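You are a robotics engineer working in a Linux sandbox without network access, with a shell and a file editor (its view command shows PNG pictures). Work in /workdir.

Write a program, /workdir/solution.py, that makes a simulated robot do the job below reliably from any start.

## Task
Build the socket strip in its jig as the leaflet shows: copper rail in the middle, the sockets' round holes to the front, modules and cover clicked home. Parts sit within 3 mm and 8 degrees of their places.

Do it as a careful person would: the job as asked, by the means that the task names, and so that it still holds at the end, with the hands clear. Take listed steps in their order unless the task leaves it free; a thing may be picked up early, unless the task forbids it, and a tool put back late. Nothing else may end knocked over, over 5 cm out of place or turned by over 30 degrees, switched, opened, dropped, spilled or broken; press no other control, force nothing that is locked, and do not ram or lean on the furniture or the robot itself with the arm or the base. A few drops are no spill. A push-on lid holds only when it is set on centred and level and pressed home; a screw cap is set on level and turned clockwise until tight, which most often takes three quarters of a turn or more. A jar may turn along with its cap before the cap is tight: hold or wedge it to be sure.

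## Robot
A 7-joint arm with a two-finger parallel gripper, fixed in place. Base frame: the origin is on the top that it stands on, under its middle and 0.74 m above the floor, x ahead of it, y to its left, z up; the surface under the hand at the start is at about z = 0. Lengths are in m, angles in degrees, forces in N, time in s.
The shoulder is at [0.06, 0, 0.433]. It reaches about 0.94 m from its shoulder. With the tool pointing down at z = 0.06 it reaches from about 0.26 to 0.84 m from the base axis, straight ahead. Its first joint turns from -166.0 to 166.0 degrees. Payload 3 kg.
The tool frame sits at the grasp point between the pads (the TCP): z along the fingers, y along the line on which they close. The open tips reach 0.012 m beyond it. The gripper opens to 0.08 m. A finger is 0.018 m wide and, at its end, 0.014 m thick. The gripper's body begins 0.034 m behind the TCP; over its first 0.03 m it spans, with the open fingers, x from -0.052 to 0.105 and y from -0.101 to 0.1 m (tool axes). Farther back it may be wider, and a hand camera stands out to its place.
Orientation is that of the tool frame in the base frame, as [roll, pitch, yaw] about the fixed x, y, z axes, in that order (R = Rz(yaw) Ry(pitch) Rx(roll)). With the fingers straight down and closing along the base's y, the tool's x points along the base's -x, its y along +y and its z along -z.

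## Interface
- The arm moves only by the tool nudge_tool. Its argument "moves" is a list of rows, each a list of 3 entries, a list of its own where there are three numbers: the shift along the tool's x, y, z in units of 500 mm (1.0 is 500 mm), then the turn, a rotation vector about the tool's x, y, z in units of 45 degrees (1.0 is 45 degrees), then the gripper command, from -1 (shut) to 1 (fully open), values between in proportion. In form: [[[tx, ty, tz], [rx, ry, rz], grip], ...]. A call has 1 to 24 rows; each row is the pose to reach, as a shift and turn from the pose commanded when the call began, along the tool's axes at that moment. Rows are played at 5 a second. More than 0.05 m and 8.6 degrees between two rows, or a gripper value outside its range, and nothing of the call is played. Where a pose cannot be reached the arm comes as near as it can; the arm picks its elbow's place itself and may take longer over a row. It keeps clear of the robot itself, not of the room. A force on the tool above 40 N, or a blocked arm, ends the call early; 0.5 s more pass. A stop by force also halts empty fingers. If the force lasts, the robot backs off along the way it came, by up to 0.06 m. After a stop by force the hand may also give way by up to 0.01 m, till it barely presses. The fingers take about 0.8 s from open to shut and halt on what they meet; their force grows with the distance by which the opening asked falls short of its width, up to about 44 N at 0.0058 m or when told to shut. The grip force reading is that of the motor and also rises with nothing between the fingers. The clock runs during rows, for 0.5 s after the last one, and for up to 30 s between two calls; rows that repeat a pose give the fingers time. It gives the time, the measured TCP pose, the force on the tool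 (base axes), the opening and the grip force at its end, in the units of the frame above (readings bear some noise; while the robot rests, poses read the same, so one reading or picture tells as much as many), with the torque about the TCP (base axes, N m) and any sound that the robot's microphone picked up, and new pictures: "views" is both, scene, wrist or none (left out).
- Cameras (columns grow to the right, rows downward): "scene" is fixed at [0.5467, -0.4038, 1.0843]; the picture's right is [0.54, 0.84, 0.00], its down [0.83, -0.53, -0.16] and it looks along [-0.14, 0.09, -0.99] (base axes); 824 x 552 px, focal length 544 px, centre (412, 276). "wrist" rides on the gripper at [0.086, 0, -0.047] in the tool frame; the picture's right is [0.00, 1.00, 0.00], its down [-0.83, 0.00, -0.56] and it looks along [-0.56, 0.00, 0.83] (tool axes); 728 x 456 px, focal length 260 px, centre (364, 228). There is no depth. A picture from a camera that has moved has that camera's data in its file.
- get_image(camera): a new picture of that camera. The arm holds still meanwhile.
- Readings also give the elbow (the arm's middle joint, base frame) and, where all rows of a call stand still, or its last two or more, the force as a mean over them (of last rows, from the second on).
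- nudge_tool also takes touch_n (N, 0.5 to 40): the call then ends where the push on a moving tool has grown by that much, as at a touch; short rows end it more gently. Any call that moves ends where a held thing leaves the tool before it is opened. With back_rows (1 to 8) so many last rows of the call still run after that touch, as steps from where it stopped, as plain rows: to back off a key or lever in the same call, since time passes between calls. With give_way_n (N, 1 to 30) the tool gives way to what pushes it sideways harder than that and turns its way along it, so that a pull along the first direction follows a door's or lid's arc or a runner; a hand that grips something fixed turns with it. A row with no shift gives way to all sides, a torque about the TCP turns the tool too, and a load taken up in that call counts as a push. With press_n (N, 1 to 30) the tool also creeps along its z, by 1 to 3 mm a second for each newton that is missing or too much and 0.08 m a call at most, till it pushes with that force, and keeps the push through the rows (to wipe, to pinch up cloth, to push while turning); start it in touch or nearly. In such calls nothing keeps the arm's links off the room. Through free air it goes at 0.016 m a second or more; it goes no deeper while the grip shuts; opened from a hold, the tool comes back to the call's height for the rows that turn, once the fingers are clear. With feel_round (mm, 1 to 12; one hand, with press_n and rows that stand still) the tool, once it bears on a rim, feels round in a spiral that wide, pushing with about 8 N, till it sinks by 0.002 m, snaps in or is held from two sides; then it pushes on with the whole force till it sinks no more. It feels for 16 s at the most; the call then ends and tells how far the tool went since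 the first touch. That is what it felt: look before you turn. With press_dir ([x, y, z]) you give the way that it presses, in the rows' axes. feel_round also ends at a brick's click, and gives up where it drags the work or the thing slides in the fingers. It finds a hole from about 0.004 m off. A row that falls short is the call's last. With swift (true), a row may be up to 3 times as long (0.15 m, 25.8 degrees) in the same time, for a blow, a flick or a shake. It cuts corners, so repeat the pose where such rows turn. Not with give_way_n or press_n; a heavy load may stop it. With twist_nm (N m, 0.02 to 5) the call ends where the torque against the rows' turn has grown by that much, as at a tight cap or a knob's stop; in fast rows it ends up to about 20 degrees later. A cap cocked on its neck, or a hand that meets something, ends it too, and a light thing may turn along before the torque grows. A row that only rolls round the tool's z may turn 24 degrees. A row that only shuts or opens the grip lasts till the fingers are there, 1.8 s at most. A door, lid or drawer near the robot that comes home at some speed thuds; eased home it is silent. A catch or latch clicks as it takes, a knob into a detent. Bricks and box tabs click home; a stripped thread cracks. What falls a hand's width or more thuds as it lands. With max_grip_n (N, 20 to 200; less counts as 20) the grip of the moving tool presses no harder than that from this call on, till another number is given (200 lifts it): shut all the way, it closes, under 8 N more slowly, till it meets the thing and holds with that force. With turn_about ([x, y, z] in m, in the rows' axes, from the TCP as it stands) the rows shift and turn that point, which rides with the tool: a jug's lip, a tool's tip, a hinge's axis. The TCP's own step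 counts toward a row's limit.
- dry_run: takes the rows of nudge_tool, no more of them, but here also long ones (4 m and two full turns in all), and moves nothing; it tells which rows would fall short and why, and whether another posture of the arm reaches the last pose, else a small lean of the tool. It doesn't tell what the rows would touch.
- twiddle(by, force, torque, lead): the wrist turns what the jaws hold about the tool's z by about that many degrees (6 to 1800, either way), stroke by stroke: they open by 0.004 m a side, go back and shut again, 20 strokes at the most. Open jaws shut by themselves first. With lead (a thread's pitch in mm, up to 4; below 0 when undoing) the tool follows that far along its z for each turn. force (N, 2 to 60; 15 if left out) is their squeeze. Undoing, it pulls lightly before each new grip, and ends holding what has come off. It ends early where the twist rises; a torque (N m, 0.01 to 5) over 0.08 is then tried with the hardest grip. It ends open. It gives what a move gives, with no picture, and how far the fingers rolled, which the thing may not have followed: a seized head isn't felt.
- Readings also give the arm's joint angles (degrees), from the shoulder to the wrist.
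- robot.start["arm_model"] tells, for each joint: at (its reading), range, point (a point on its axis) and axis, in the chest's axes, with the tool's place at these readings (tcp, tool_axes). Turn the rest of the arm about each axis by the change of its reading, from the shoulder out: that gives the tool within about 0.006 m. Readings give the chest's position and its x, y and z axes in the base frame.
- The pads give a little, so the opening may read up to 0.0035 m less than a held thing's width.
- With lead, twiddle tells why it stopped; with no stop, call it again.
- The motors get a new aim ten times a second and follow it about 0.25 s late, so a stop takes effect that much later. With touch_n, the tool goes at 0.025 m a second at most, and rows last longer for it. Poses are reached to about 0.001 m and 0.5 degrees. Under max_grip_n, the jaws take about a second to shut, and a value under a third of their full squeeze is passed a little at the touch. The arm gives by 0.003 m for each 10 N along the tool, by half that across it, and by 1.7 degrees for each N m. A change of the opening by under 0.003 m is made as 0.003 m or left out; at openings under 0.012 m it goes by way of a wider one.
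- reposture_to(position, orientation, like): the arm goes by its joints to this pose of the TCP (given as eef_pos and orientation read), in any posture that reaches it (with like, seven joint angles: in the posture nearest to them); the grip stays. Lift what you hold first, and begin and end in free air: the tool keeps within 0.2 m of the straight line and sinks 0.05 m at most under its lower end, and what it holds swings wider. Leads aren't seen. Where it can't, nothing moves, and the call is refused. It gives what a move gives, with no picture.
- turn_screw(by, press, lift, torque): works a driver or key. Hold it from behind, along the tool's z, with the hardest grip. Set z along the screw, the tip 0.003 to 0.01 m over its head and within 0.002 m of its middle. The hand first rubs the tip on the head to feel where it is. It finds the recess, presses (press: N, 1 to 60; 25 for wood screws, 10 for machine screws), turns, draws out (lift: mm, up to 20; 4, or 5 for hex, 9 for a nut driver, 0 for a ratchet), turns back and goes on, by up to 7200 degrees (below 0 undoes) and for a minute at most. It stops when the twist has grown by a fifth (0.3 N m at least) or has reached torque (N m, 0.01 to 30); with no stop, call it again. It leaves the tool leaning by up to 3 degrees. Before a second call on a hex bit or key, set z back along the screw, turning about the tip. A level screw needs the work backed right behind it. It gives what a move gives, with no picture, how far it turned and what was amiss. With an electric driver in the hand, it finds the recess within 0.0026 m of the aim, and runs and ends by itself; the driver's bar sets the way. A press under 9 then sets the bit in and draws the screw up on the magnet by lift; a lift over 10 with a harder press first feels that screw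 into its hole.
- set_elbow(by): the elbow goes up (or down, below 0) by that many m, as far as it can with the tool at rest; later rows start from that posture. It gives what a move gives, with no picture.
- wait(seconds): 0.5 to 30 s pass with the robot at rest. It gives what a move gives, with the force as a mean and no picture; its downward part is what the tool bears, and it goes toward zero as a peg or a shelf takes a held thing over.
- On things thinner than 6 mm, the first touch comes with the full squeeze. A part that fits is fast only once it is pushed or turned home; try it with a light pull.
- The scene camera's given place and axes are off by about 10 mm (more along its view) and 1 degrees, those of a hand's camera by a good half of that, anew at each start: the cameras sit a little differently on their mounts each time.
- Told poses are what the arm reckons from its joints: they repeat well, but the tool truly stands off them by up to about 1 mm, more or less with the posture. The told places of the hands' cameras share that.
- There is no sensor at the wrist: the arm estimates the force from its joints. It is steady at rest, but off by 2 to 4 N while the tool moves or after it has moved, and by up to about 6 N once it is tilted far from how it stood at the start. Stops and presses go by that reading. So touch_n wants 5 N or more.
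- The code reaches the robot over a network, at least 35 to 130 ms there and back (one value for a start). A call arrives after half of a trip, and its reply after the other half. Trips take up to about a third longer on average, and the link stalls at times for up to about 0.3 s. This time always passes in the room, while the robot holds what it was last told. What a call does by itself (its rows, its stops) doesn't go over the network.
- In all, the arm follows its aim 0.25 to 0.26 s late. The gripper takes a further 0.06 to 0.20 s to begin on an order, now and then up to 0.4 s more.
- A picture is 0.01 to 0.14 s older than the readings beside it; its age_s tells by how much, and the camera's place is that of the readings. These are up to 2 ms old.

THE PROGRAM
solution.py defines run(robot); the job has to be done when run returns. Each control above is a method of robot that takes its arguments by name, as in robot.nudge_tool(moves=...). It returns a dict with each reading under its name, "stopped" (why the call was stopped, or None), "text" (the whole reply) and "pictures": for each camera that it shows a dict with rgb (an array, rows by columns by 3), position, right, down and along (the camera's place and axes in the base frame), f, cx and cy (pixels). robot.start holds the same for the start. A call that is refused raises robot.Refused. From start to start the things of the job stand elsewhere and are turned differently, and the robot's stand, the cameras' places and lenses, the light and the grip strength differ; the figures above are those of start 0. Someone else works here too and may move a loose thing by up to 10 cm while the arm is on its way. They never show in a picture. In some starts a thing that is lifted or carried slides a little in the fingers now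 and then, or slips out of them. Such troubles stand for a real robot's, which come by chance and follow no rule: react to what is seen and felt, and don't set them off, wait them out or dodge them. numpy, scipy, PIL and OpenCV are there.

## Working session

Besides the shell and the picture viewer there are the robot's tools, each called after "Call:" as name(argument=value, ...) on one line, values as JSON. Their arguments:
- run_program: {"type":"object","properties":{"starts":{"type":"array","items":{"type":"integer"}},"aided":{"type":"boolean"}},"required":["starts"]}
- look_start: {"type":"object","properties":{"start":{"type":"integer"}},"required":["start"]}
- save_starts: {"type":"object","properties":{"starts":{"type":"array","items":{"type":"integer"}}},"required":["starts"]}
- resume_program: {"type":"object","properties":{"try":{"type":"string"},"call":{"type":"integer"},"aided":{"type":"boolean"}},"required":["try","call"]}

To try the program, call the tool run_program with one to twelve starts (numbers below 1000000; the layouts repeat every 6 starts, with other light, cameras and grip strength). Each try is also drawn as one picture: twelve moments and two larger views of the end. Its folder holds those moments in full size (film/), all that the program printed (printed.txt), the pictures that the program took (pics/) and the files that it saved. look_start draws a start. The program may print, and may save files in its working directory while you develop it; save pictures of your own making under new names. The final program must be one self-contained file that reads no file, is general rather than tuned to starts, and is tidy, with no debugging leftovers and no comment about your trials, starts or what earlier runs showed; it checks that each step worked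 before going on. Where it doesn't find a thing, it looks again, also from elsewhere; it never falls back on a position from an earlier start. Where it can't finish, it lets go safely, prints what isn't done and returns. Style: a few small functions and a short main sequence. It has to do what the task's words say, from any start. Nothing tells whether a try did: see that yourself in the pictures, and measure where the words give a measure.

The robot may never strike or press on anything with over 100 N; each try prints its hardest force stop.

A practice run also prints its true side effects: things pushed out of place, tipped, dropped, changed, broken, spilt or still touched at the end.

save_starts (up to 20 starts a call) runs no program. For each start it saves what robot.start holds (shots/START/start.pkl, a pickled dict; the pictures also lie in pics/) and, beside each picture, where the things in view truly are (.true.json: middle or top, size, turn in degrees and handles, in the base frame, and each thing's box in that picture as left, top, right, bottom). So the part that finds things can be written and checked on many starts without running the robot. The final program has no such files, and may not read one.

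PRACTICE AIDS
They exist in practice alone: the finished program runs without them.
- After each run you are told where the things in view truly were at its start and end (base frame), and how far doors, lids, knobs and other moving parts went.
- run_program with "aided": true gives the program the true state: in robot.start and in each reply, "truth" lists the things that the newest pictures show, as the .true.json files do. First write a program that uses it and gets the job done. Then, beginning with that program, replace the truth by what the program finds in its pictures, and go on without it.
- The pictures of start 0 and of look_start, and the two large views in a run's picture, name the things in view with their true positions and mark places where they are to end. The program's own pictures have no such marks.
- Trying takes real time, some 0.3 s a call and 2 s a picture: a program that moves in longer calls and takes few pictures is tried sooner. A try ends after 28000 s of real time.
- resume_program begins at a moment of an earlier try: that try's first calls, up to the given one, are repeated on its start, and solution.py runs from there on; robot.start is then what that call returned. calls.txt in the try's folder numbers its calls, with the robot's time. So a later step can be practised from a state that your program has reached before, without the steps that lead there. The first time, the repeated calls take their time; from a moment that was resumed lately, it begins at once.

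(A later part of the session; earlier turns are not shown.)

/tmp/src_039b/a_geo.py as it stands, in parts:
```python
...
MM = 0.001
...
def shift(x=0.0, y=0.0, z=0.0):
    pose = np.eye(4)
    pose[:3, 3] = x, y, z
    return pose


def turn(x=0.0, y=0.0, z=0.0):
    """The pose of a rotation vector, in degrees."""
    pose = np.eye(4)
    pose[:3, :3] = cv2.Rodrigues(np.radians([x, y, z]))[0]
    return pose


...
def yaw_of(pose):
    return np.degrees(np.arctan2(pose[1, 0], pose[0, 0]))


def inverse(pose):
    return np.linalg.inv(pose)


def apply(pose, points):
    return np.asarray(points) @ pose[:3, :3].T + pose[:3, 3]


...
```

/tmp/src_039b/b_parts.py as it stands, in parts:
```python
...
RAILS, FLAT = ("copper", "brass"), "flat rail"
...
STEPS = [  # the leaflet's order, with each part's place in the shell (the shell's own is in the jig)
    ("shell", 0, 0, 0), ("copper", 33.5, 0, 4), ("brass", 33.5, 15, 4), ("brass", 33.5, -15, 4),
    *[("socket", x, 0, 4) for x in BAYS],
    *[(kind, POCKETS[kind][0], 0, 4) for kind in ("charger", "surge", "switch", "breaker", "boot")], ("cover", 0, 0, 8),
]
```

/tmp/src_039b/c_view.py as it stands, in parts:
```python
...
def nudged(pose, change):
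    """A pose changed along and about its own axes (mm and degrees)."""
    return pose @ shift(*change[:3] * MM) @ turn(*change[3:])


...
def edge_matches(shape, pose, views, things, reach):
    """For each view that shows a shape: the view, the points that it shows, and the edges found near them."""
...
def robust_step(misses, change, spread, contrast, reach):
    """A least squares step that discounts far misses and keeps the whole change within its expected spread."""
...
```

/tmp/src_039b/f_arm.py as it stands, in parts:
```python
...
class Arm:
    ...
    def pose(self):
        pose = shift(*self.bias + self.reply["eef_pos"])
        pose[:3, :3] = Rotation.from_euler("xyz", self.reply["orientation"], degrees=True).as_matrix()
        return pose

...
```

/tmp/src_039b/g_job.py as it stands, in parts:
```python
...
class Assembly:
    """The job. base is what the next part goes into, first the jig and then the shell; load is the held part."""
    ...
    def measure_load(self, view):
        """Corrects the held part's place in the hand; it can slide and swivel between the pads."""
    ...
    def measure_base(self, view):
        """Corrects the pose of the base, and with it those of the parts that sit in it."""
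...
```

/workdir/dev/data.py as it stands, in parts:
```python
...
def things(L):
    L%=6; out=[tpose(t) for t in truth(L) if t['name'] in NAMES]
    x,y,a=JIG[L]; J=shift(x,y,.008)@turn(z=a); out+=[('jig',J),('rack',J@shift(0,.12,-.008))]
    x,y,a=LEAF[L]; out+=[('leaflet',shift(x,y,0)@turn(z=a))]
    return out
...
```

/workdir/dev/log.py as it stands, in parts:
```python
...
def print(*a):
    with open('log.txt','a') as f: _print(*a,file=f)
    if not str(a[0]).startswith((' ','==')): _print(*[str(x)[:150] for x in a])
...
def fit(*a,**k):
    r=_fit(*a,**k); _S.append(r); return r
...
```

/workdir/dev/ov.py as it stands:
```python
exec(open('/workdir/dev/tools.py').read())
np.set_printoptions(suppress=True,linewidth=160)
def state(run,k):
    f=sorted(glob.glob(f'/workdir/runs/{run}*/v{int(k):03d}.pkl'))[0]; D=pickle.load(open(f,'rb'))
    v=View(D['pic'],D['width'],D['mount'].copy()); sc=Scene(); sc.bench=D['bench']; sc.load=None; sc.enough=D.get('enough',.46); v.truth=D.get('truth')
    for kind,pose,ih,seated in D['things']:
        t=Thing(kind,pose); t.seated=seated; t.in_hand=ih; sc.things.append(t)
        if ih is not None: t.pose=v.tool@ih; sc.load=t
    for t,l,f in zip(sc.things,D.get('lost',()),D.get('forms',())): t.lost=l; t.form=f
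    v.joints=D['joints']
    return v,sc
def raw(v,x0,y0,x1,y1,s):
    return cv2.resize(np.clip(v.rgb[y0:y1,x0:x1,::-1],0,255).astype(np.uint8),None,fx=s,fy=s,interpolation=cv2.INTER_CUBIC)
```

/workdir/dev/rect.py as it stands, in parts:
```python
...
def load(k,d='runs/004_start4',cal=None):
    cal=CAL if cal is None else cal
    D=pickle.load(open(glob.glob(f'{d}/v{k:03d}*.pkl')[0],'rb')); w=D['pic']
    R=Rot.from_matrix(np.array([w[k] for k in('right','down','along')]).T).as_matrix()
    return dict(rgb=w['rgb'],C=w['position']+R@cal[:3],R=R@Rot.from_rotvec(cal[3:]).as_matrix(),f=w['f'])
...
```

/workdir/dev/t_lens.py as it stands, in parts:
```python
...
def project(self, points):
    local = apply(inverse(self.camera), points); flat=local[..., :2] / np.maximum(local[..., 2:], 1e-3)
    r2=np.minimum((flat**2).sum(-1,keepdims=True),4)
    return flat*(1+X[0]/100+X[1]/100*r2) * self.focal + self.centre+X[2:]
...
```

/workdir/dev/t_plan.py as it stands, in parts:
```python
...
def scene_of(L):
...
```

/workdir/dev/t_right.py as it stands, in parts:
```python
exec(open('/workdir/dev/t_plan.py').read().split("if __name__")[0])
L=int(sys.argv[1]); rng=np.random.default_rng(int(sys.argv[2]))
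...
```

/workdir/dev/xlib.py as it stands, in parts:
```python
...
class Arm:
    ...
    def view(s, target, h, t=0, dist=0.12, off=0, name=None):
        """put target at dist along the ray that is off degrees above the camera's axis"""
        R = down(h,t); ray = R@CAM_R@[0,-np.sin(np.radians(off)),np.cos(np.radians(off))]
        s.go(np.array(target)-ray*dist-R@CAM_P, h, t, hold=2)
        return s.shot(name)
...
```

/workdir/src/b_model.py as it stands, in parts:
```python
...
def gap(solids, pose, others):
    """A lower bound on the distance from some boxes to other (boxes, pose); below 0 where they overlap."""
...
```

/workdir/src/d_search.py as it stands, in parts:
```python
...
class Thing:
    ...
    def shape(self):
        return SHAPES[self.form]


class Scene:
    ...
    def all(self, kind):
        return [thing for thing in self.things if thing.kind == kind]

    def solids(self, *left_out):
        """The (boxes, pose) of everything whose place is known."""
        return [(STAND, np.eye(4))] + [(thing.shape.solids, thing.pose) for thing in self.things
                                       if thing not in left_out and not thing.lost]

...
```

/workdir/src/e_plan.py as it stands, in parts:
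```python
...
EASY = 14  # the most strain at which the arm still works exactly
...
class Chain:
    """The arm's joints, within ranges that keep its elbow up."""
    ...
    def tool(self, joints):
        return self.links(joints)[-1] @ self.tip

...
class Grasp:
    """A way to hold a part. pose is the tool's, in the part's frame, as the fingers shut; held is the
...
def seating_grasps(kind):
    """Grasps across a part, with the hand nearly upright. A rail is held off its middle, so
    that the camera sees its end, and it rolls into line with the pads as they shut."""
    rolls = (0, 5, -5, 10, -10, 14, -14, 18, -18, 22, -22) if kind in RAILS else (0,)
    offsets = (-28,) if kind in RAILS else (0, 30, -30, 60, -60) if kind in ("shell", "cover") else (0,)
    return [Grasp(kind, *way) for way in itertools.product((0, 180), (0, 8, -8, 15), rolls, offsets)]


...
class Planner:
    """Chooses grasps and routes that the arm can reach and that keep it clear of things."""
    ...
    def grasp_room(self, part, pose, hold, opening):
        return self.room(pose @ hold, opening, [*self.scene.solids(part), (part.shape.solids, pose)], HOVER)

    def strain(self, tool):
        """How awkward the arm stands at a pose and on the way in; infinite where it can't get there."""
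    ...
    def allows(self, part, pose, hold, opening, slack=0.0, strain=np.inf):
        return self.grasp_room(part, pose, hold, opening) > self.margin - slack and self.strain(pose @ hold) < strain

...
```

```bash
cd /workdir; awk '/== copper/{p=1} p' runs/040_start57/log.txt | grep -v shine | cut -c1-170 | head -62
```

```text
== copper real 765s
  plan copper (449.4,-48.8,6.0) yaw 0.0 tilt 0.0 (180, 0, -18, -28)  2.5 0s
    swing [-39.  32.  25. 150.  37.   7. -54.] off 0.0 z69 t98 F[-1.0, 0.9, -1.0] w70.5 g0.1
    move grip [ 0.8 -0.6 -0.2 -0.   0.   0. ] t100 F[-0.9, 1.1, -0.8] w23.4 g0.0
  look v15 bias [0.5 0.8 0.5]
    move settle [-0.3 -0.   0.4  0.2 -0.3 -0. ] t101 F[-0.8, 1.4, -0.7] w13.5 g0.0
    move take [-0.6 -0.5  0.1  0.2 -0.3 -0. ] t104 F[-0.4, 2.2, 0.5] w13.5 g0.0
    move grip [-0.2 -1.8 -1.   0.5 -0.4  0. ] t105 F[-1.1, -3.4, 1.7] w3.3 g37.0
    move take [-0.  -0.   0.5  0.2 -0.3 -0. ] t106 F[0.6, 0.6, -1.3] w0.0 g25.6 stopped=stopped in row 3: the held thing left the tool; the commanded pose is now the meas
copper: the fingers are empty
    move install [ 0.7 -0.3  0.6 -0.   0.   0. ] t107 F[0.2, 1.7, -0.3] w0.0 g25.8
    move hunt [ 0.1  0.4  0.3 -0.   0.   0. ] t108 F[1.5, 0.0, 1.2] w12.0 g0.0
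    swing [-50.  32.  18. 127.  19.  38.  40.] off 2.0 z121 t112 F[-0.4, 1.7, 1.0] w12.0 g0.0
  look v16 bias [0.  0.6 0. ]
  TRUTH copper rail [0.45, -0.047, 0.014] 0.0 tilt 63 [0.009, 0.019]
    swing [-14.  27.  -5. 132.  -8.  45. -12.] off 0.0 z121 t122 F[0.8, 1.0, -0.4] w12.0 g0.1
  look v17 bias [0.4 0.6 0.3]
  TRUTH copper rail [0.45, -0.047, 0.014] 0.0 tilt 63 [0.009, 0.019]
    swing [-48.  20.  23. 152.  36.  25.  29.] off 2.0 z121 t124 F[-0.3, 1.0, 0.3] w12.0 g0.1
  look v18 bias [-0.2  0.3  0.4]
  TRUTH copper rail [0.45, -0.047, 0.014] 0.0 tilt 63 [0.009, 0.019]
  recover flat rail [0.32, 0.57] (450.2,-46.0,12.9) yaw -179.8 tilt 3.0 13s
    swing [-12.  32.   0. 149.  -0.  -1.  78.] off 3.0 z66 t138 F[1.4, 0.6, 2.5] w12.0 g0.1
  look v19 bias [0.1 0.7 0.2]
  TRUTH copper rail [0.45, -0.047, 0.014] 0.0 tilt 63 [0.009, 0.019]
  hunted flat rail (450.0,-45.5,11.6) yaw -179.9 tilt 11.5 False [0.35, 0.6, 0.55]
  plan copper (450.0,-45.5,11.6) yaw -179.9 tilt 11.5 None  1.2 57s
  drag ['(490.0,-56.4,29.8) yaw -89.9 tilt 0.0', '(460.0,-56.5,29.8) yaw -89.9 tilt 0.0', '(460.0,-56.5,29.8) yaw -89.9 tilt 0.0'] 13s
    swing [ -7.  28.   0. 146.   0.   6. -98.] off 1.0 z95 t160 F[0.9, 1.1, 0.4] w12.0 g0.0
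    swing [ -7.  32.   0. 144.   0.   4. -98.] off 1.0 z75 t161 F[0.1, 1.2, 1.1] w12.0 g0.1
    move grip [-0.1  0.1  0.1  0.2  0.4 -0. ] t163 F[0.6, 0.5, 1.5] w0.0 g28.9
    move make_room [1.  0.  0.4 0.2 0.1 0.1] t164 F[0.0, -0.3, -1.8] w0.0 g28.0
    move make_room [0.9 0.1 0.1 0.2 0.1 0.1] t165 F[0.6, 1.1, -1.9] w0.0 g28.3
    move make_room [ 1.1 -0.3  2.8  0.2  0.1  0.1] t167 F[-0.4, -0.5, 6.2] w0.0 g29.4
    move make_room [ 2.7 -0.7  9.8  0.1  0.5 -0.2] t168 F[0.3, -4.4, 0.9] w0.0 g28.9
    move make_room [ 2.8 -0.6 11.2  0.   0.5 -0.3] t169 F[-0.5, -5.3, 1.8] w0.0 g29.0
    move make_room [-1.6  1.1  0.9 -0.1 -0.1 -0.1] t170 F[1.8, 0.9, -1.0] w0.0 g28.7
    move hunt [-1.3  0.8  0.6 -0.1 -0.1 -0.1] t171 F[-0.4, 2.4, -1.1] w12.0 g0.0
    swing [-49.  32.  19. 128.  19.  36.  41.] off 2.0 z121 t176 F[-1.0, 2.0, 0.7] w12.0 g0.0
  look v20 bias [-0.4  1.  -0.1]
  TRUTH copper rail [0.432, -0.049, 0.013] 0.0 tilt 15 [0.006, 0.02]
    swing [-12.  27.  -5. 133.  -7.  44. -11.] off 0.0 z122 t184 F[1.4, 1.3, -1.1] w12.0 g0.0
  look v21 bias [0.5 1.2 0. ]
  TRUTH copper rail [0.432, -0.049, 0.013] 0.0 tilt 15 [0.006, 0.02]
    swing [-50.  21.  26. 153.  36.  24.  31.] off 1.0 z121 t186 F[1.3, 1.6, 0.8] w12.0 g0.0
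  look v22 bias [-0.2  0.7  0.4]
  TRUTH copper rail [0.432, -0.049, 0.013] 0.0 tilt 15 [0.006, 0.02]
  recover copper [0.56, 0.0] (431.4,-47.5,6.8) yaw -180.0 tilt 4.9 16s
    swing [-13.  32.  -0. 152.  -1.  -4.  78.] off 0.0 z60 t201 F[1.1, 1.4, -0.6] w12.0 g0.1
  look v23 bias [-0.1  0.8  0.6]
  hunted copper (431.3,-48.5,8.5) yaw -179.8 tilt 11.4 False [0.41, 0.59, 0.61]
  plan copper (431.3,-48.5,8.5) yaw -179.8 tilt 11.4 None  1.2 63s
  drag ['(431.4,-59.5,35.7) yaw -89.8 tilt 0.0', '(401.4,-59.6,35.7) yaw -89.8 tilt 0.0', '(400.2,-59.5,35.7) yaw -95.8 tilt 0.0'] 17s
    swing [-12.  28.  -0. 154.   0.  -2.  77.] off 1.0 z80 t211 F[1.7, 0.5, -2.1] w12.0 g0.1
    swing [ -9.  28.   0. 154.  -0.  -2. -99.] off 5.0 z81 t216 F[0.3, 0.1, -0.8] w12.0 g0.0
    move grip [-0.  0.  0. -0. -0.  0.] t218 F[0.2, 0.1, -0.8] w0.0 g29.1
    move make_room [ 0.5  0.6  0.2 -0.3  0.2  0. ] t219 F[0.9, 1.6, -0.1] w0.0 g29.0
    move make_room [ 0.5  0.2  0.5 -0.3  0.2  0. ] t220 F[0.7, 1.3, 1.4] w0.0 g28.5
    move make_room [-0.3  0.8  9.7 -0.3  0.2  0. ] t222 F[0.6, 0.0, -0.2] w0.0 g29.1
    move make_room [-0.5 -4.3 16.7  0.3  0.2  0. ] t223 F[10.6, 2.3, 2.6] w0.0 g28.6
    move make_room [ 0.5 -6.3 16.6  0.3  0.1 -0.3] t224 F[13.5, 0.7, 4.3] w0.0 g28.9
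    move make_room [-0.2 -0.9 43.1  0.7 -0.2 -0.3] t225 F[4.7, 1.4, -8.3] w0.0 g0.1 stopped=stopped in row 3: the force on the tool passed its limit at 40 N (the readings
```

View /workdir/runs/040_start59/film.png

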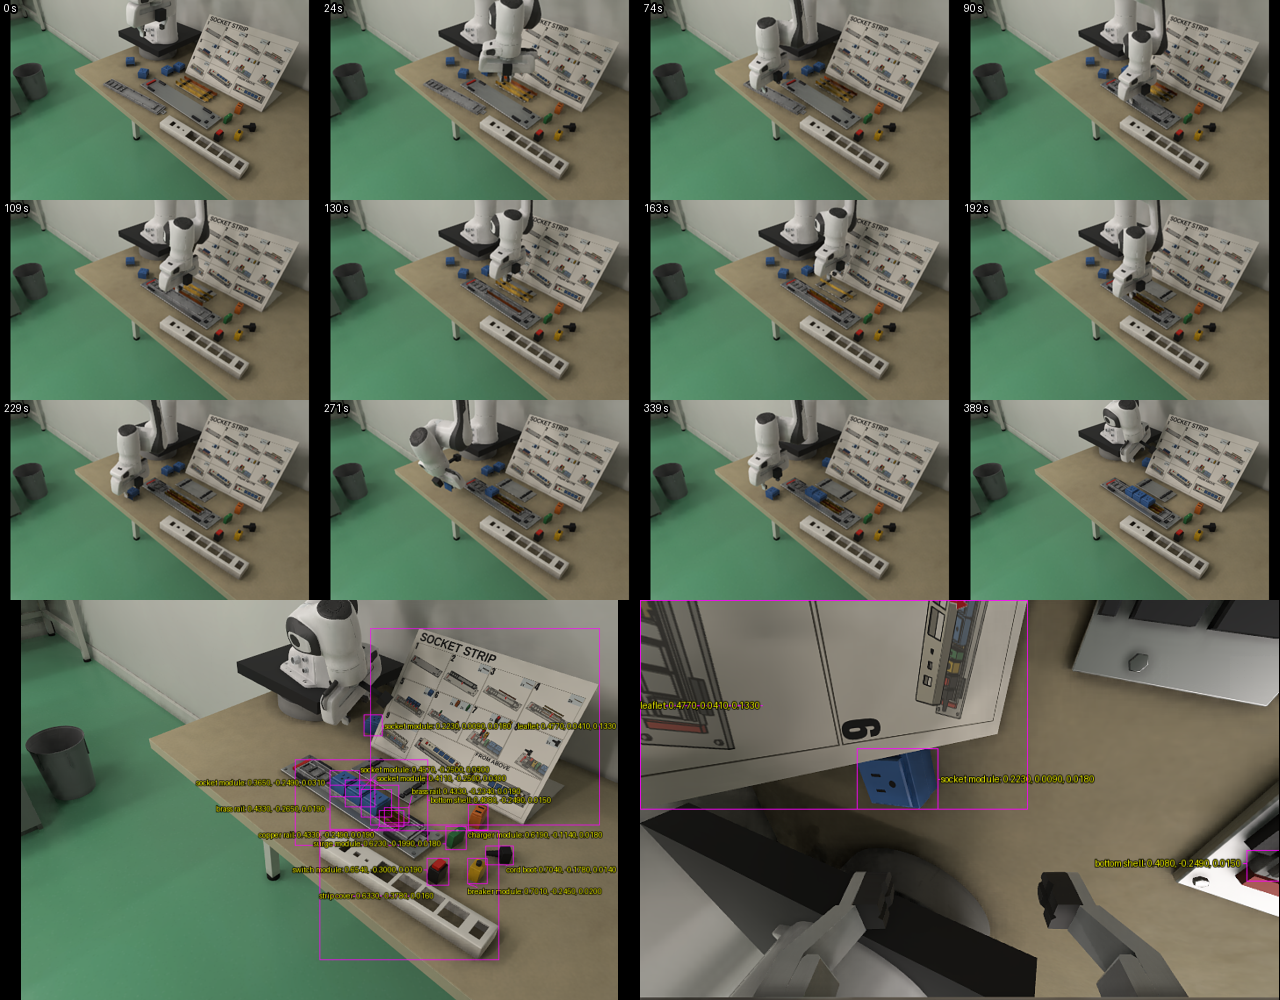

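```bash
cd /workdir; python - <<'E'
import glob,re
seen=set()
for f in sorted(glob.glob('runs/0[2-4]*/log.txt')):
    s=int(f.split('start')[1].split('/')[0])
    for line in open(f):
        m=re.match(r'  find (\w+) .*\((-?[\d.]+),(-?[\d.]+),[-\d.]+\) yaw (\S+) tilt \S+ \[(.*)\]',line)
        if m:
            d=[float(x) for x in m[5].split()]
            if (d[0]**2+d[1]**2)**.5>25 and (s,m[1]) not in seen: seen.add((s,m[1])); print(f[5:16],'L',s%6,m[1],m[2],m[3],d[0],d[1],d[5])
E
cat dev/t_plan.py
```

```text
021_start25 L 1 socket 265.2 -695.5 4.3 -86.7 -1.0
021_start26 L 2 socket 45.8 -269.1 -82.2 -28.9 6.1
021_start27 L 3 socket 171.1 -150.5 -21.5 85.7 -9.1
032_start0/ L 0 brass 395.1 -108.7 -58.5 -29.3 -0.3
035_start2/ L 2 socket 75.6 -140.2 -72.6 66.1 -3.6
035_start3/ L 3 socket 1.4 -248.6 -47.4 35.1 5.2
037_start4/ L 4 charger 592.6 -89.5 -61.2 -26.0 -5.6
038_start13 L 1 boot 430.7 -647.9 44.4 10.7 69.1
038_start15 L 3 socket 189.7 -168.4 0.4 72.5 -1.9
039_start47 L 5 cover 702.4 -363.5 71.0 8.3 -0.1
039_start54 L 0 cover 695.0 -313.3 -45.5 -0.7 0.0
040_start46 L 4 socket 196.0 -220.8 12.5 -48.2 2.2
040_start55 L 1 socket 103.9 -669.9 112.7 44.7 20.7
040_start59 L 5 socket 221.6 8.0 7.0 66.4 7.7
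exec(open('/workdir/dev/data.py').read())
import time
_gi=Grasp.__init__
def _g(s,k,*w): _gi(s,k,*w); s.way=tuple(int(x) for x in w[:4])
Grasp.__init__=_g
def scene_of(L):
    sc=Scene(); seen=[]
    for k,p in things(L):
        if any(k==k2 and np.linalg.norm(p[:3,3]-q[:3,3])<.015 for k2,q in seen): continue
        seen.append((k,p))
    J=dict(seen)['jig']
    for k,p in seen:
        if k=='leaflet': p=p@shift(0,-.0975)@RESTS[k]
        if k=='rail': k='copper' if (inverse(J)@p)[1,3]>.14 else 'brass'
        sc.things.append(Thing(k,p))
    return sc,J
def desc(g): 
    return f'{g.way}'
if __name__=='__main__':
  for L in map(int,sys.argv[1:]):
    sc,J=scene_of(L); st=pickle.load(open(f'/workdir/shots/{L}/start.pkl','rb')); ch=Chain(st); pl=Planner(ch,sc); done=[]; q=np.array(st['joint angles'])
    def go(goal,op,load):
        global q
        r=pl.route(q,goal,op,load); q=ch.solve(goal)
        return 'NOROUTE' if r is None else f'^{len(r)}/{max(ch.tool(j)[2,3] for j in r)*100:.0f}'
    print('L',L)
    for kind,*xyz in STEPS:
        seat=J@shift(*np.array(xyz)*MM); t=time.time()
        for part in sorted([p for p in sc.all(kind) if p not in done],key=lambda p:-np.linalg.norm(p.pose[:3,3]-[.06,0,0])):
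            plan=pl.plan(part,part.pose,seat)
            if plan: break
        if not plan: print('  ',kind,'NO PLAN',part.pose[:2,3].round(3)); part.pose=seat; done.append(part); continue
        out=''
        while True:
            g,stop=plan; room=pl.grasp_room(part,part.pose,g.pose,g.opening)
            out+=f' {desc(g)} gap{room*1000:.1f} '+go(backed(part.pose@g.pose),g.opening,None)
            if stop is not None: out+=str(q.round().astype(int))
            if kind=='shell': sc.vacant+=[part.pose@shift(x) for x in (0,.06,-.06,.12,-.12)]
            part.in_hand=inverse(g.held); dest=seat if stop is None else stop[1]
            G=dest@g.held; out+=go(backed(G) if stop is None else raised(G, HOVER),g.width,part); part.pose=dest
            if stop is None: break
            out+=f' via yaw {yaw_of(stop[1]):.0f}'; plan=pl.plan(part,part.pose,seat)
        done.append(part); print('  ',kind,out,f'{time.time()-t:.0f}s')
```

```bash
cd /workdir; cat > dev/t_57.py <<'E'
exec(open('/workdir/dev/ov.py').read())
_gi=Grasp.__init__
def _g(s,k,*w): _gi(s,k,*w); s.way=tuple(int(x) for x in w[:4])
Grasp.__init__=_g
run='040_start57'; v,sc=state(run,27); t=sc.all('copper')[0]; t.form='copper'; t.lost=False
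pl=Planner(Chain(pickle.load(open(f'/workdir/runs/{run}/start.pkl','rb'))),sc); pl.margin=1.2*MM
seat=sc.all('shell')[0].pose@shift(33.5*MM,0,4*MM)
for x in (449.4,440,435,428,420,410,460,470,480):
    P=shift(x*MM,-48.9*MM,6*MM); t.pose=P; out=[]
    for g in seating_grasps('copper'):
        r=pl.grasp_room(t,P,g.pose,g.opening)
        if r>0: out.append((g.way[:3],round(r*1000,1),round(float(pl.strain(P@g.pose)))  if pl.strain(P@g.pose)<1e9 else 'x',pl.allows(t,seat,g.release,g.opening,strain=EASY)))
    print(x,out)
E
python dev/t_57.py
```

```text
449.4 [((0, 0, 18), np.float64(3.7), 21, np.False_), ((0, 0, 22), np.float64(2.3), 21, np.False_), ((0, 8, 18), np.float64(2.5), 22, np.False_), ((0, 8, 22), np.float64(1.1), 23, np.False_), ((0, -8, 18), np.float64(2.2), 20, np.True_), ((0, 15, 18), np.float64(1.4), 23, np.False_), ((0, 15, 22), np.float64(0.3), 24, np.False_), ((180, 0, -18), np.float64(3.7), 10, np.True_), ((180, 0, -22), np.float64(2.3), 9, np.True_), ((180, 8, -18), np.float64(2.5), 5, np.True_), ((180, 8, -22), np.float64(1.1), 5, np.True_), ((180, -8, -18), np.float64(2.5), 33, np.True_), ((180, -8, -22), np.float64(1.1), 18, np.True_), ((180, 15, -18), np.float64(1.7), 4, np.True_), ((180, 15, -22), np.float64(0.3), 5, np.True_)]
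440 [((0, 0, 18), np.float64(3.7), 20, np.False_), ((0, 0, 22), np.float64(2.3), 22, np.False_), ((0, 8, 18), np.float64(2.5), 22, np.False_), ((0, 8, 22), np.float64(1.1), 23, np.False_), ((0, -8, 18), np.float64(1.8), 20, np.True_), ((0, 15, 18), np.float64(1.2), 23, np.False_), ((0, 15, 22), np.float64(0.3), 24, np.False_), ((180, 0, -18), np.float64(3.7), 8, np.True_), ((180, 0, -22), np.float64(2.3), 8, np.True_), ((180, 8, -18), np.float64(2.5), 4, np.True_), ((180, 8, -22), np.float64(1.1), 5, np.True_), ((180, -8, -18), np.float64(2.5), 'x', np.True_), ((180, -8, -22), np.float64(1.1), 18, np.True_), ((180, 15, -18), np.float64(1.7), 4, np.True_), ((180, 15, -22), np.float64(0.3), 5, np.True_)]
435 [((0, 0, 18), np.float64(3.7), 20, np.False_), ((0, 0, 22), np.float64(2.3), 22, np.False_), ((0, 8, 18), np.float64(2.5), 22, np.False_), ((0, 8, 22), np.float64(1.1), 23, np.False_), ((0, -8, 18), np.float64(2.5), 20, np.True_), ((0, -8, 22), np.float64(1.1), 21, np.True_), ((0, 15, 18), np.float64(1.1), 23, np.False_), ((0, 15, 22), np.float64(0.3), 24, np.False_), ((180, 0, -18), np.float64(3.7), 11, np.True_), ((180, 0, -22), np.float64(2.3), 10, np.True_), ((180, 8, -18), np.float64(2.4), 4, np.True_), ((180, 8, -22), np.float64(1.1), 5, np.True_), ((180, -8, -18), np.float64(2.5), 'x', np.True_), ((180, -8, -22), np.float64(1.1), 21, np.True_), ((180, 15, -18), np.float64(1.0), 4, np.True_), ((180, 15, -22), np.float64(0.2), 5, np.True_)]
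428 [((0, 0, 18), np.float64(3.7), 20, np.False_), ((0, 0, 22), np.float64(2.3), 22, np.False_), ((0, 8, 18), np.float64(2.5), 22, np.False_), ((0, 8, 22), np.float64(1.1), 23, np.False_), ((0, -8, 18), np.float64(2.5), 20, np.True_), ((0, -8, 22), np.float64(1.1), 21, np.True_), ((0, 15, 18), np.float64(1.0), 23, np.False_), ((0, 15, 22), np.float64(0.3), 24, np.False_)]
420 [((0, 0, 18), np.float64(3.7), 20, np.False_), ((0, 0, 22), np.float64(2.3), 22, np.False_), ((0, 8, 18), np.float64(2.5), 22, np.False_), ((0, 8, 22), np.float64(1.1), 23, np.False_), ((0, -8, 18), np.float64(2.5), 20, np.True_), ((0, -8, 22), np.float64(1.1), 21, np.True_), ((0, 15, 18), np.float64(0.8), 23, np.False_), ((0, 15, 22), np.float64(0.3), 24, np.False_)]
410 [((0, 0, 18), np.float64(3.7), 21, np.False_), ((0, 0, 22), np.float64(2.3), 22, np.False_), ((0, 8, 18), np.float64(2.5), 22, np.False_), ((0, 8, 22), np.float64(1.1), 23, np.False_), ((0, -8, 18), np.float64(2.5), 20, np.True_), ((0, -8, 22), np.float64(1.1), 21, np.True_), ((0, 15, 18), np.float64(0.6), 23, np.False_), ((0, 15, 22), np.float64(0.3), 24, np.False_)]
460 [((0, 0, 14), np.float64(0.2), 17, np.False_), ((0, 0, 18), np.float64(3.7), 21, np.False_), ((0, 0, 22), np.float64(2.3), 21, np.False_), ((0, 8, 18), np.float64(2.5), 22, np.False_), ((0, 8, 22), np.float64(1.1), 23, np.False_), ((0, -8, 18), np.float64(2.5), 20, np.True_), ((0, -8, 22), np.float64(1.1), 21, np.True_), ((0, 15, 18), np.float64(1.5), 23, np.False_), ((0, 15, 22), np.float64(0.3), 24, np.False_), ((180, 0, -18), np.float64(3.7), 9, np.True_), ((180, 0, -22), np.float64(2.3), 9, np.True_), ((180, 8, -18), np.float64(2.5), 5, np.True_), ((180, 8, -22), np.float64(1.1), 6, np.True_), ((180, -8, -18), np.float64(2.5), 24, np.True_), ((180, -8, -22), np.float64(1.1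), 25, np.True_), ((180, 15, -18), np.float64(1.7), 4, np.True_), ((180, 15, -22), np.float64(0.3), 5, np.True_)]
470 [((0, -8, 18), np.float64(0.3), 20, np.True_), ((0, -8, 22), np.float64(0.3), 21, np.True_), ((180, 0, -18), np.float64(3.7), 5, np.True_), ((180, 0, -22), np.float64(2.3), 9, np.True_), ((180, 8, -18), np.float64(2.5), 5, np.True_), ((180, 8, -22), np.float64(1.1), 6, np.True_), ((180, -8, -18), np.float64(2.5), 26, np.True_), ((180, -8, -22), np.float64(1.1), 18, np.True_), ((180, 15, -18), np.float64(1.7), 4, np.True_), ((180, 15, -22), np.float64(0.3), 5, np.True_)]
480 [((180, 0, -18), np.float64(3.7), 6, np.True_), ((180, 0, -22), np.float64(2.3), 8, np.True_), ((180, 8, -18), np.float64(2.5), 5, np.True_), ((180, 8, -22), np.float64(1.1), 6, np.True_), ((180, -8, -18), np.float64(2.5), 23, np.True_), ((180, -8, -22), np.float64(1.1), 19, np.True_), ((180, 15, -18), np.float64(1.7), 4, np.True_), ((180, 15, -22), np.float64(0.3), 5, np.True_)]
```

```bash
cd /workdir; cat > dev/t_moved.py <<'E'
exec(open('/workdir/dev/t_plan.py').read().split("if __name__")[0])
def cases(L,n,seed=0):
    sc,J=scene_of(L); st=pickle.load(open(f'/workdir/shots/{L}/start.pkl','rb')); pl=Planner(Chain(st),sc); done=[]; rng=np.random.default_rng(L+10*seed)
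    for kind,*xyz in STEPS:
        seat=J@shift(*np.array(xyz)*MM)
        part=sorted([p for p in sc.all(kind) if p not in done],key=lambda p:-np.linalg.norm(p.pose[:3,3]-[.06,0,0]))[0]; P0=part.pose
        if kind not in RAILS:
            for i in range(n*(2 if kind=='socket' else 1)):
                for _ in range(200):
                    r,a=rng.uniform(.045,.1),rng.uniform(0,6.283); P=shift(r*np.cos(a),r*np.sin(a))@P0@turn(z=rng.uniform(-12,12)*(.3 if kind in('shell','cover') else 1))
                    if gap(part.shape.solids,P,sc.solids(part))>.008: break
                else: continue
                part.pose=P; yield pl,part,seat,i
        if kind=='shell': sc.vacant+=[P0@shift(x) for x in (0,.06,-.06,.12,-.12)]
        part.pose=seat; done.append(part)
if __name__=='__main__':
  for L in map(int,sys.argv[2:]):
    n=0; bad=[]
    for pl,part,seat,i in cases(L,int(sys.argv[1])):
        for pl.margin in (2.5*MM,1.2*MM):
            plan=pl.plan(part,part.pose,seat)
            if plan: break
        n+=1
        if not plan: print('L',L,part.kind,(part.pose[:2,3]*1000).round(),round(yaw_of(part.pose)),flush=True); bad.append(([(t.kind,t.pose) for t in pl.scene.things],pl.scene.things.index(part),seat,pl.scene.vacant,L))
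    print('L',L,len(bad),'of',n,flush=True); pickle.dump(bad,open(f'/tmp/bad{L}.pkl','wb'))
E
(python dev/t_moved.py 6 0 1 2 > /tmp/o1 2>&1 & python dev/t_moved.py 6 3 4 5 > /tmp/o2 2>&1; wait); cat /tmp/o1 /tmp/o2
```

```text
Still running in the background as job /tmp/bash_jobs.1000/9e488057771a (pid 11156).
```

```bash
cd /workdir; for s in 49; do awk '/== shell/{p=1} /== copper/{p=0} p' runs/040_start$s/log.txt | grep -E "push_home|didn't|load|settle" | cut -c1-120 | head -60; done
```

```text
    move settle [ 0.3 -0.1 -0.6  0.4 -0.  -0.2] t83 F[0.9, 0.1, -1.8] w69.9 g0.1
  load [ 0.3  0.1 -0.6  0.   0.1 -0.1] 0.65 [(0.66, [0.2, 0.1, -0.8, 0.1, 0.2, -0.1])]
    move settle [-0.5 -0.  -0.1 -0.1 -0.   0.2] t94 F[2.1, 0.6, -0.1] w57.6 g41.8
    move settle [ 0.6  0.4  0.3 -0.  -0.   0.2] t95 F[2.5, 0.7, -0.4] w57.6 g41.4
    move settle [ 0.  -0.4 -0.1 -0.  -0.   0.2] t96 F[2.4, 1.0, -0.4] w57.6 g41.7
    move push_home [ 0.  -0.  -1.9  0.2  0.7 -0.1] t98 F[0.6, 2.6, 3.7] w57.6 g42.6
    move push_home [ 0.  -0.  -3.9  0.3  0.6 -0.1] t99 F[0.5, 4.3, 7.8] w57.6 g41.9
    move push_home [ 0.  -0.  -5.8  0.3  0.5 -0.1] t100 F[-3.6, 5.6, 13.8] w57.6 g41.9
    move push_home [-0.1  0.1 -7.7  0.4  0.4 -0.1] t100 F[1.1, 10.4, 22.2] w57.6 g41.9
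    move push_home [-0.2  0.1 -9.5  0.6  0.4 -0.1] t101 F[-0.6, 11.3, 25.3] w57.6 g41.9
    move push_home [ -0.2   0.1 -11.4   0.8   0.4  -0.1] t102 F[-1.7, 13.1, 30.1] w57.6 g42.5
    move push_home [ -0.5   0.2 -11.1   0.8   0.4  -0.1] t103 F[-4.5, 11.5, 28.6] w57.6 g42.0
    move push_home [-0.6  0.1  0.   0.2  0.4 -0.1] t104 F[0.1, 2.0, 1.6] w57.6 g41.7
shell: it didn't go in
  load [ 0.  -0.1  0.5  0.1  0.6 -0.1] 0.62 [(0.65, [-0.0, 0.1, 0.1, 0.2, 0.9, -0.0])]
    move settle [ 0.3 -0.2 -0.5  0.   0.1  0.3] t108 F[1.0, 1.7, -2.1] w57.6 g41.7
    move push_home [ 0.7 -0.1 -2.5  0.   0.6  0.2] t111 F[0.2, 0.4, 0.8] w57.6 g42.4 stopped=stopped in row 4: the force
    move push_home [ 0.7 -0.  -2.   0.   0.3  0.2] t112 F[-1.0, -0.2, 4.7] w57.6 g42.1
    move push_home [ 0.7 -0.1 -4.   0.2  0.2  0.2] t112 F[-1.4, 1.5, 10.1] w57.6 g42.2
    move push_home [ 0.7  0.  -5.9  0.3  0.2  0.2] t113 F[-0.5, 0.7, 11.9] w57.6 g41.7
    move push_home [ 0.7  0.  -5.9  0.3  0.1  0.2] t114 F[-0.2, -0.4, 12.3] w57.6 g41.9
    move push_home [-1.6 -0.   0.5 -0.2 -0.5  0.2] t116 F[0.6, -0.3, -1.2] w57.6 g41.7
shell: it didn't go in
  load [-0.1 -0.1  0.4  0.1  0.7 -0.1] 0.56 [(0.61, [-0.2, 0.1, -0.6, 0.3, 1.5, 0.1])]
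    move settle [-0.  -0.5  0.9  0.   0.2 -0.1] t120 F[-0.3, 0.9, 0.2] w57.6 g41.9
    move settle [-0.1 -0.5  0.8  0.   0.2 -0.1] t121 F[-0.3, 0.8, 0.3] w57.6 g41.9
    move settle [-0.6  1.   0.5  0.   0.2 -0.1] t122 F[0.1, 1.0, 0.2] w57.6 g41.5
    move settle [ 0.3  0.4  0.6  0.   0.2 -0.1] t123 F[-0.1, 0.9, 0.1] w57.6 g42.1
    move push_home [-0.4  0.1 -2.2  0.1  0.5  0. ] t125 F[0.4, 2.1, 1.4] w57.6 g41.9 stopped=stopped in row 4: the force
    move push_home [-0.4 -0.  -2.1  0.   0.4  0. ] t126 F[0.2, 2.2, 3.9] w57.6 g42.2
    move push_home [-0.4 -0.  -4.   0.1  0.3  0. ] t126 F[-0.8, 4.1, 8.4] w57.6 g42.0
    move push_home [-0.5  0.1 -5.9  0.3  0.2  0. ] t127 F[-1.6, 6.0, 14.5] w57.6 g42.1
    move push_home [-0.6 -0.  -5.8  0.3  0.1  0. ] t129 F[-1.3, 5.8, 15.2] w57.6 g41.9
    move push_home [-0.5  0.1  0.7 -0.3 -0.4  0.1] t130 F[0.9, 3.2, -0.1] w57.6 g41.9
shell: it didn't go in
  load [-0.  -0.  -0.   0.1  0.4 -0. ] 0.55 [(0.6, [-0.1, 0.2, -1.0, 0.3, 1.2, 0.1])]
    move settle [ 0.  -0.6  0.6  0.4 -0.1  0.1] t134 F[0.7, 0.3, -1.8] w57.6 g41.5
    move settle [-0.1 -0.5  0.6  0.4 -0.1  0.1] t135 F[0.7, 0.3, -1.7] w57.6 g41.9
    move settle [ 0.5  0.6  1.2  0.4 -0.1  0.1] t136 F[0.9, 0.8, -1.8] w57.6 g41.4
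    move settle [-0.1 -0.3  0.5  0.4 -0.1  0.1] t137 F[1.0, 0.5, -2.0] w57.6 g42.2
    move push_home [-1.1 -0.3  0.8  0.4 -0.1  0.3] t139 F[-0.7, 3.1, -1.9] w57.6 g41.7
    move push_home [-1.2 -0.  -1.   0.4 -0.1  0.2] t140 F[-0.5, 6.1, 4.2] w57.6 g41.9
    move push_home [-1.3 -0.  -2.9  0.4 -0.   0.2] t140 F[-1.3, 8.8, 8.3] w57.6 g41.8
```

```bash
cat /tmp/o1 /tmp/o2; cd /workdir; cat > dev/t_ins.py <<'E'
exec(open('/workdir/dev/ov.py').read())
exec(open('/workdir/src/f_arm.py').read()); exec(open('/workdir/src/g_job.py').read())
import re
for run in sys.argv[1:]:
    S=[state(run,k) for k in range(1,12)]; sc=S[-1][1]; m=S[-1][0].mount; V=[v for v,_ in S]
    ch=Chain(pickle.load(open(f'/workdir/runs/{run}/start.pkl','rb'))); J=sc.all('jig')[0]
    told=[v.told.copy() for v in V]; m0=m.copy()
    for v in V: v.mount=m
    base=[ch.tool(v.joints) for v in V]
    spread=np.r_[8,8,4,[8,8,8,1,1,1],1e-6,[.2]*5,1e-6]; ch_=np.zeros(len(spread))
    def put(c):
        m[:]=m0+c[3:9]
        for v,T,B in zip(V,told,base): v.told=ch.tool(v.joints+c[9:16])@inverse(B)@T
        return nudged(J.pose,np.r_[c[:2],0,0,0,c[2]])
    def misses(c):
        P=put(c); return np.concatenate([((view.project(apply(P,pts))-pl)*n).sum(1) for view,pts,pl,n,_ in M])
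    for reach in (8,6,4,2.5,1.5,1.5,1.5):
        M=edge_matches(J.shape,put(ch_),V,(),reach); w=np.concatenate([x[4] for x in M]); ch_=ch_+robust_step(misses,ch_,spread,w,reach)
    put(ch_); print(run,m0.round(2),m.round(2),ch_[9:].round(2))
    L=open(f'/workdir/runs/{run}/log.txt').read().split('\n'); first=True
    for i,line in enumerate(L):
        if line.startswith('  plan'): first=True
        if line.startswith('  load') and first:
            first=False; k=int([re.search(r'v(\d+)',x)[1] for x in L[i-3:i] if 'look v' in x][-1])
            res=next(('FAIL' if "didn't go" in x else 'ok' for x in L[i:] if "didn't go" in x or 'sits' in x),'?'); G=[]
            for mode in ('old','joint','zfree'):
                v,s=state(run,k); C=np.eye(4)
                if mode=='joint':
                    C=ch.tool(v.joints+ch_[9:16])@inverse(ch.tool(v.joints)); v.mount=m; v.told=C@v.told; v.tool=C@v.tool
                A=Assembly.__new__(Assembly); A.scene=s; A.load=s.load; A.base=s.all('jig' if s.load.kind=='shell' else 'shell')[0]
                if mode=='joint':
                    for t in s.things:
                        if t.seated or t is A.base: t.pose=shift(*(apply(C,A.base.pose[:3,3])-A.base.pose[:3,3])*[1,1,0])@t.pose
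                    s.load.pose=v.tool@s.load.in_hand
                A.measure_load(v)
                for _ in range(2):
                    if mode=='zfree': A.base.pose,sh=fit(A.base.shape,A.base.pose,[v],(1,1,.7,0,0,.3),s.solids(A.base),reaches=(4,2.5,1.5,1.5))
                    else: A.measure_base(v)
                place=min((shift(*np.array(p[1:])*MM) for p in STEPS if p[0]==s.load.kind),key=lambda p:np.linalg.norm((A.base.pose@p-s.load.pose)[:2,3]))
                G.append(inverse(C)@A.base.pose@place@inverse(s.load.in_hand)@s.load.in_hand[:,:]*1 if False else inverse(C)@A.base.pose@place@inverse(s.load.in_hand))
                if mode=='old': ih=s.load.in_hand; B=A.base.pose
            print('  ',s.load.kind,k,res,*[((g@ih-G[0]@ih)[:3,3]@B[:3,:3]*1000).round(1) for g in G[1:]],flush=True)
E
(python dev/t_ins.py 040_start49 040_start56 > /tmp/o1 2>&1 & python dev/t_ins.py 039_start44 040_start51 > /tmp/o2 2>&1; wait); cat /tmp/o1 /tmp/o2
```

```text
L 0 0 of 90
L 1 socket [ 178. -857.] 71
L 1 socket [ 155. -865.] 67
L 1 socket [ 180. -852.] 76
L 1 socket [ 216. -873.] 99
L 1 switch [ 139. -130.] 115
L 1 boot [ 103. -128.] 116
L 1 boot [ 140. -131.] 127
L 1 boot [  81. -142.] 116
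L 1 8 of 90
L 2 socket [169. -76.] 26
L 2 socket [192. -97.] 21
L 2 socket [173. -63.] 1
L 2 3 of 90
L 3 socket [211.  26.] 7
L 3 socket [218.  36.] 16
L 3 socket [209.  37.] 6
L 3 socket [254.  62.] 5
L 3 socket [218.  17.] 6
L 3 socket [312.  44.] 14
L 3 socket [182.  12.] 7
L 3 socket [220.  44.] 10
L 3 socket [161. -51.] 10
L 3 9 of 90
L 4 socket [ 117. -115.] 0
L 4 socket [163.  37.] 35
L 4 surge [694.  11.] -25
L 4 3 of 90
L 5 socket [ 130. -129.] -7
L 5 socket [164. -95.] 8
L 5 socket [157. -81.] 6
L 5 socket [164. -50.] 1
L 5 socket [176. -90.] 13
L 5 socket [ 139. -114.] 11
L 5 socket [255.  17.] 4
L 5 socket [159.  15.] 9
L 5 socket [210.  17.] 13
L 5 socket [ 143. -114.] -3
L 5 socket [219.  23.] 2
L 5 socket [224.  -3.] 17
L 5 socket [228.  19.] 12
L 5 13 of 90
040_start49 [ 9.03 -0.91  9.37  0.13  0.32  0.66] [ 9.23 -1.11  8.53 -0.08  0.31  0.67] [ 0.    0.19 -0.1  -0.26 -0.17  0.32  0.  ]
   shell 13 FAIL [ 0.5 -0.2  0.3] [0. 0. 0.]
   copper 19 ok [0.1 0.1 0.8] [0.  0.  0.2]
   brass 28 ok [0.1 0.1 0.8] [0.  0.  0.3]
   brass 37 ok [0.1 0.1 0.8] [ 0.  -0.   0.1]
   socket 40 FAIL [0.2 0.  0.3] [0.  0.  0.2]
   socket 45 ok [0.2 0.1 0.2] [0.1 0.  0.4]
   socket 48 ok [ 0.4 -0.1  0.1] [ 0.   0.  -0.1]
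   socket 51 FAIL [ 0.3 -1.1  0.2] [-0.  -0.   0.1]
   socket 56 FAIL [ 0.3 -0.   0.2] [-0.  -0.   0.1]
   socket 60 ok [ 0.3 -0.   0.2] [ 0. -0.  0.]
   charger 64 ok [-0.   0.   0.4] [-0.2  0.   0.3]
   surge 68 ok [-0.1 -0.   0.1] [-0.2  0.  -0.2]
   switch 72 ok [ 0.2 -0.1  0.2] [-0.2  0.  -0.2]
   breaker 76 ok [ 0.  -0.   0.1] [ 0.  -0.  -0.2]
   boot 80 FAIL [0.1 0.  0.1] [ 0.  0. -0.]
   boot 84 FAIL [-2.4  0.1 -0.7] [-0.1  0.   0.1]
   boot 88 FAIL [-1.2  0.2  0.6] [-0.2  0.   0.4]
   cover 92 ok [-0.4  0.2  0.5] [0. 0. 0.]
040_start56 [-0.55  3.94  2.52  0.02 -0.4   0.07] [-0.7   3.92  2.49  0.02 -0.38  0.11] [ 0.    0.01 -0.02 -0.01 -0.04 -0.01 -0.  ]
   shell 13 ok [ 0.   0.1 -0. ] [0. 0. 0.]
   copper 16 ok [-0.  0. -0.] [-0.   0.   0.1]
   brass 19 ok [-0.  0. -0.] [-0.   0.   0.1]
   brass 22 ok [0. 0. 0.] [-0.  -0.   0.1]
   socket 26 ok [-0.  0. -0.] [-0.1 -0.   0.3]
   socket 30 ok [-0.  0. -0.] [ 0.  -0.   0.5]
   socket 34 ok [ 0.  0. -0.] [-0.   0.   0.2]
   socket 38 ok [ 0.  0. -0.] [0.  0.  0.2]
   charger 41 ok [-0.  0. -0.] [-0. -0.  0.]
   surge 44 ok [-0.  0. -0.] [-0.1  0.   0.2]
   switch 47 ok [-0.  0. -0.] [-0.  -0.   0.1]
   breaker 51 ok [ 0.   0.  -0.1] [-0.1  0.   0.3]
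   boot 54 ok [-0.  0. -0.] [-0.1  0.   0.2]
   cover 57 ok [ 0.   0.1 -0. ] [0. 0. 0.]
039_start44 [ 1.74 -6.01 -3.61 -0.25  0.33  0.48] [ 2.04 -5.7  -3.48 -0.18  0.3   0.29] [-0.    0.02  0.14 -0.02  0.27 -0.02 -0.  ]
   shell 13 ok [-0.3 -0.4  0.1] [0. 0. 0.]
   copper 16 ok [-0.1 -0.1  0. ] [-0.   0.   0.2]
   brass 19 ok [-0.1 -0.1  0. ] [-0.   0.1  0.2]
   brass 22 ok [-0.1 -0.2  0. ] [-0.  -0.1  0.2]
   socket 26 ok [-0.1 -0.1  0.1] [-0.   0.   0.1]
   socket 30 ok [-0.1 -0.1  0.1] [-0.  -0.   0.2]
   socket 34 ok [-0.2 -0.2  0.1] [-0.   0.3  0.1]
   socket 38 ok [-0.3 -0.1  0.1] [0. 0. 0.]
   charger 41 ok [-0.  -0.1  0. ] [-0.2 -0.1  0.2]
   surge 44 ok [-0.  -0.1  0. ] [-0.1  0.   0.2]
   switch 47 ok [-0.1 -0.1  0.1] [-0.2 -0.   0.4]
   breaker 51 ok [-0.2 -0.1  0.3] [-0.1 -0.   0.2]
   boot 54 ok [-0.1 -0.1  0.1] [-0.2  0.   0.3]
   cover 57 ok [-0.2 -0.4  0.1] [0. 0. 0.]
040_start51 [ 4.61  0.3  -6.37 -0.48  0.29 -0.27] [ 4.72  0.18 -6.35 -0.5   0.29 -0.26] [ 0.   -0.01 -0.11  0.   -0.05  0.01  0.  ]
   shell 13 ok [ 0.1 -0.1 -0. ] [0. 0. 0.]
   copper 16 ok [ 0.1  0.  -0.1] [ 0. -0. -0.]
   brass 19 ok [ 0.   0.  -0.1] [ 0.  -0.  -0.1]
   brass 22 ok [-0.   0.  -0.1] [-0.  -0.   0.1]
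   socket 25 ok [ 0.  0. -0.] [-0.   0.   0.1]
   socket 28 ok [ 0.   0.  -0.1] [0.  0.  0.2]
   socket 37 ok [ 0.1  0.  -0. ] [-0.   0.  -0.1]
   socket 41 ok [ 0.1 -0.1 -0.1] [-0. -0.  0.]
   charger 44 ok [ 0.   0.  -0.1] [-0.1 -0.   0.1]
   surge 47 ok [-0.  0.  0.] [ 0. -0. -0.]
   switch 50 ok [ 0.  0. -0.] [-0.2  0.   0.3]
   breaker 53 ok [ 0.  0. -0.] [-0.  0.  0.]
   boot 56 FAIL [ 0.  0. -0.] [-0. -0.  0.]
   boot 61 FAIL [ 0.  0. -0.] [-0.1  0.   0.1]
   cover 65 ok [ 0.1 -0.1 -0. ] [0. 0. 0.]
```

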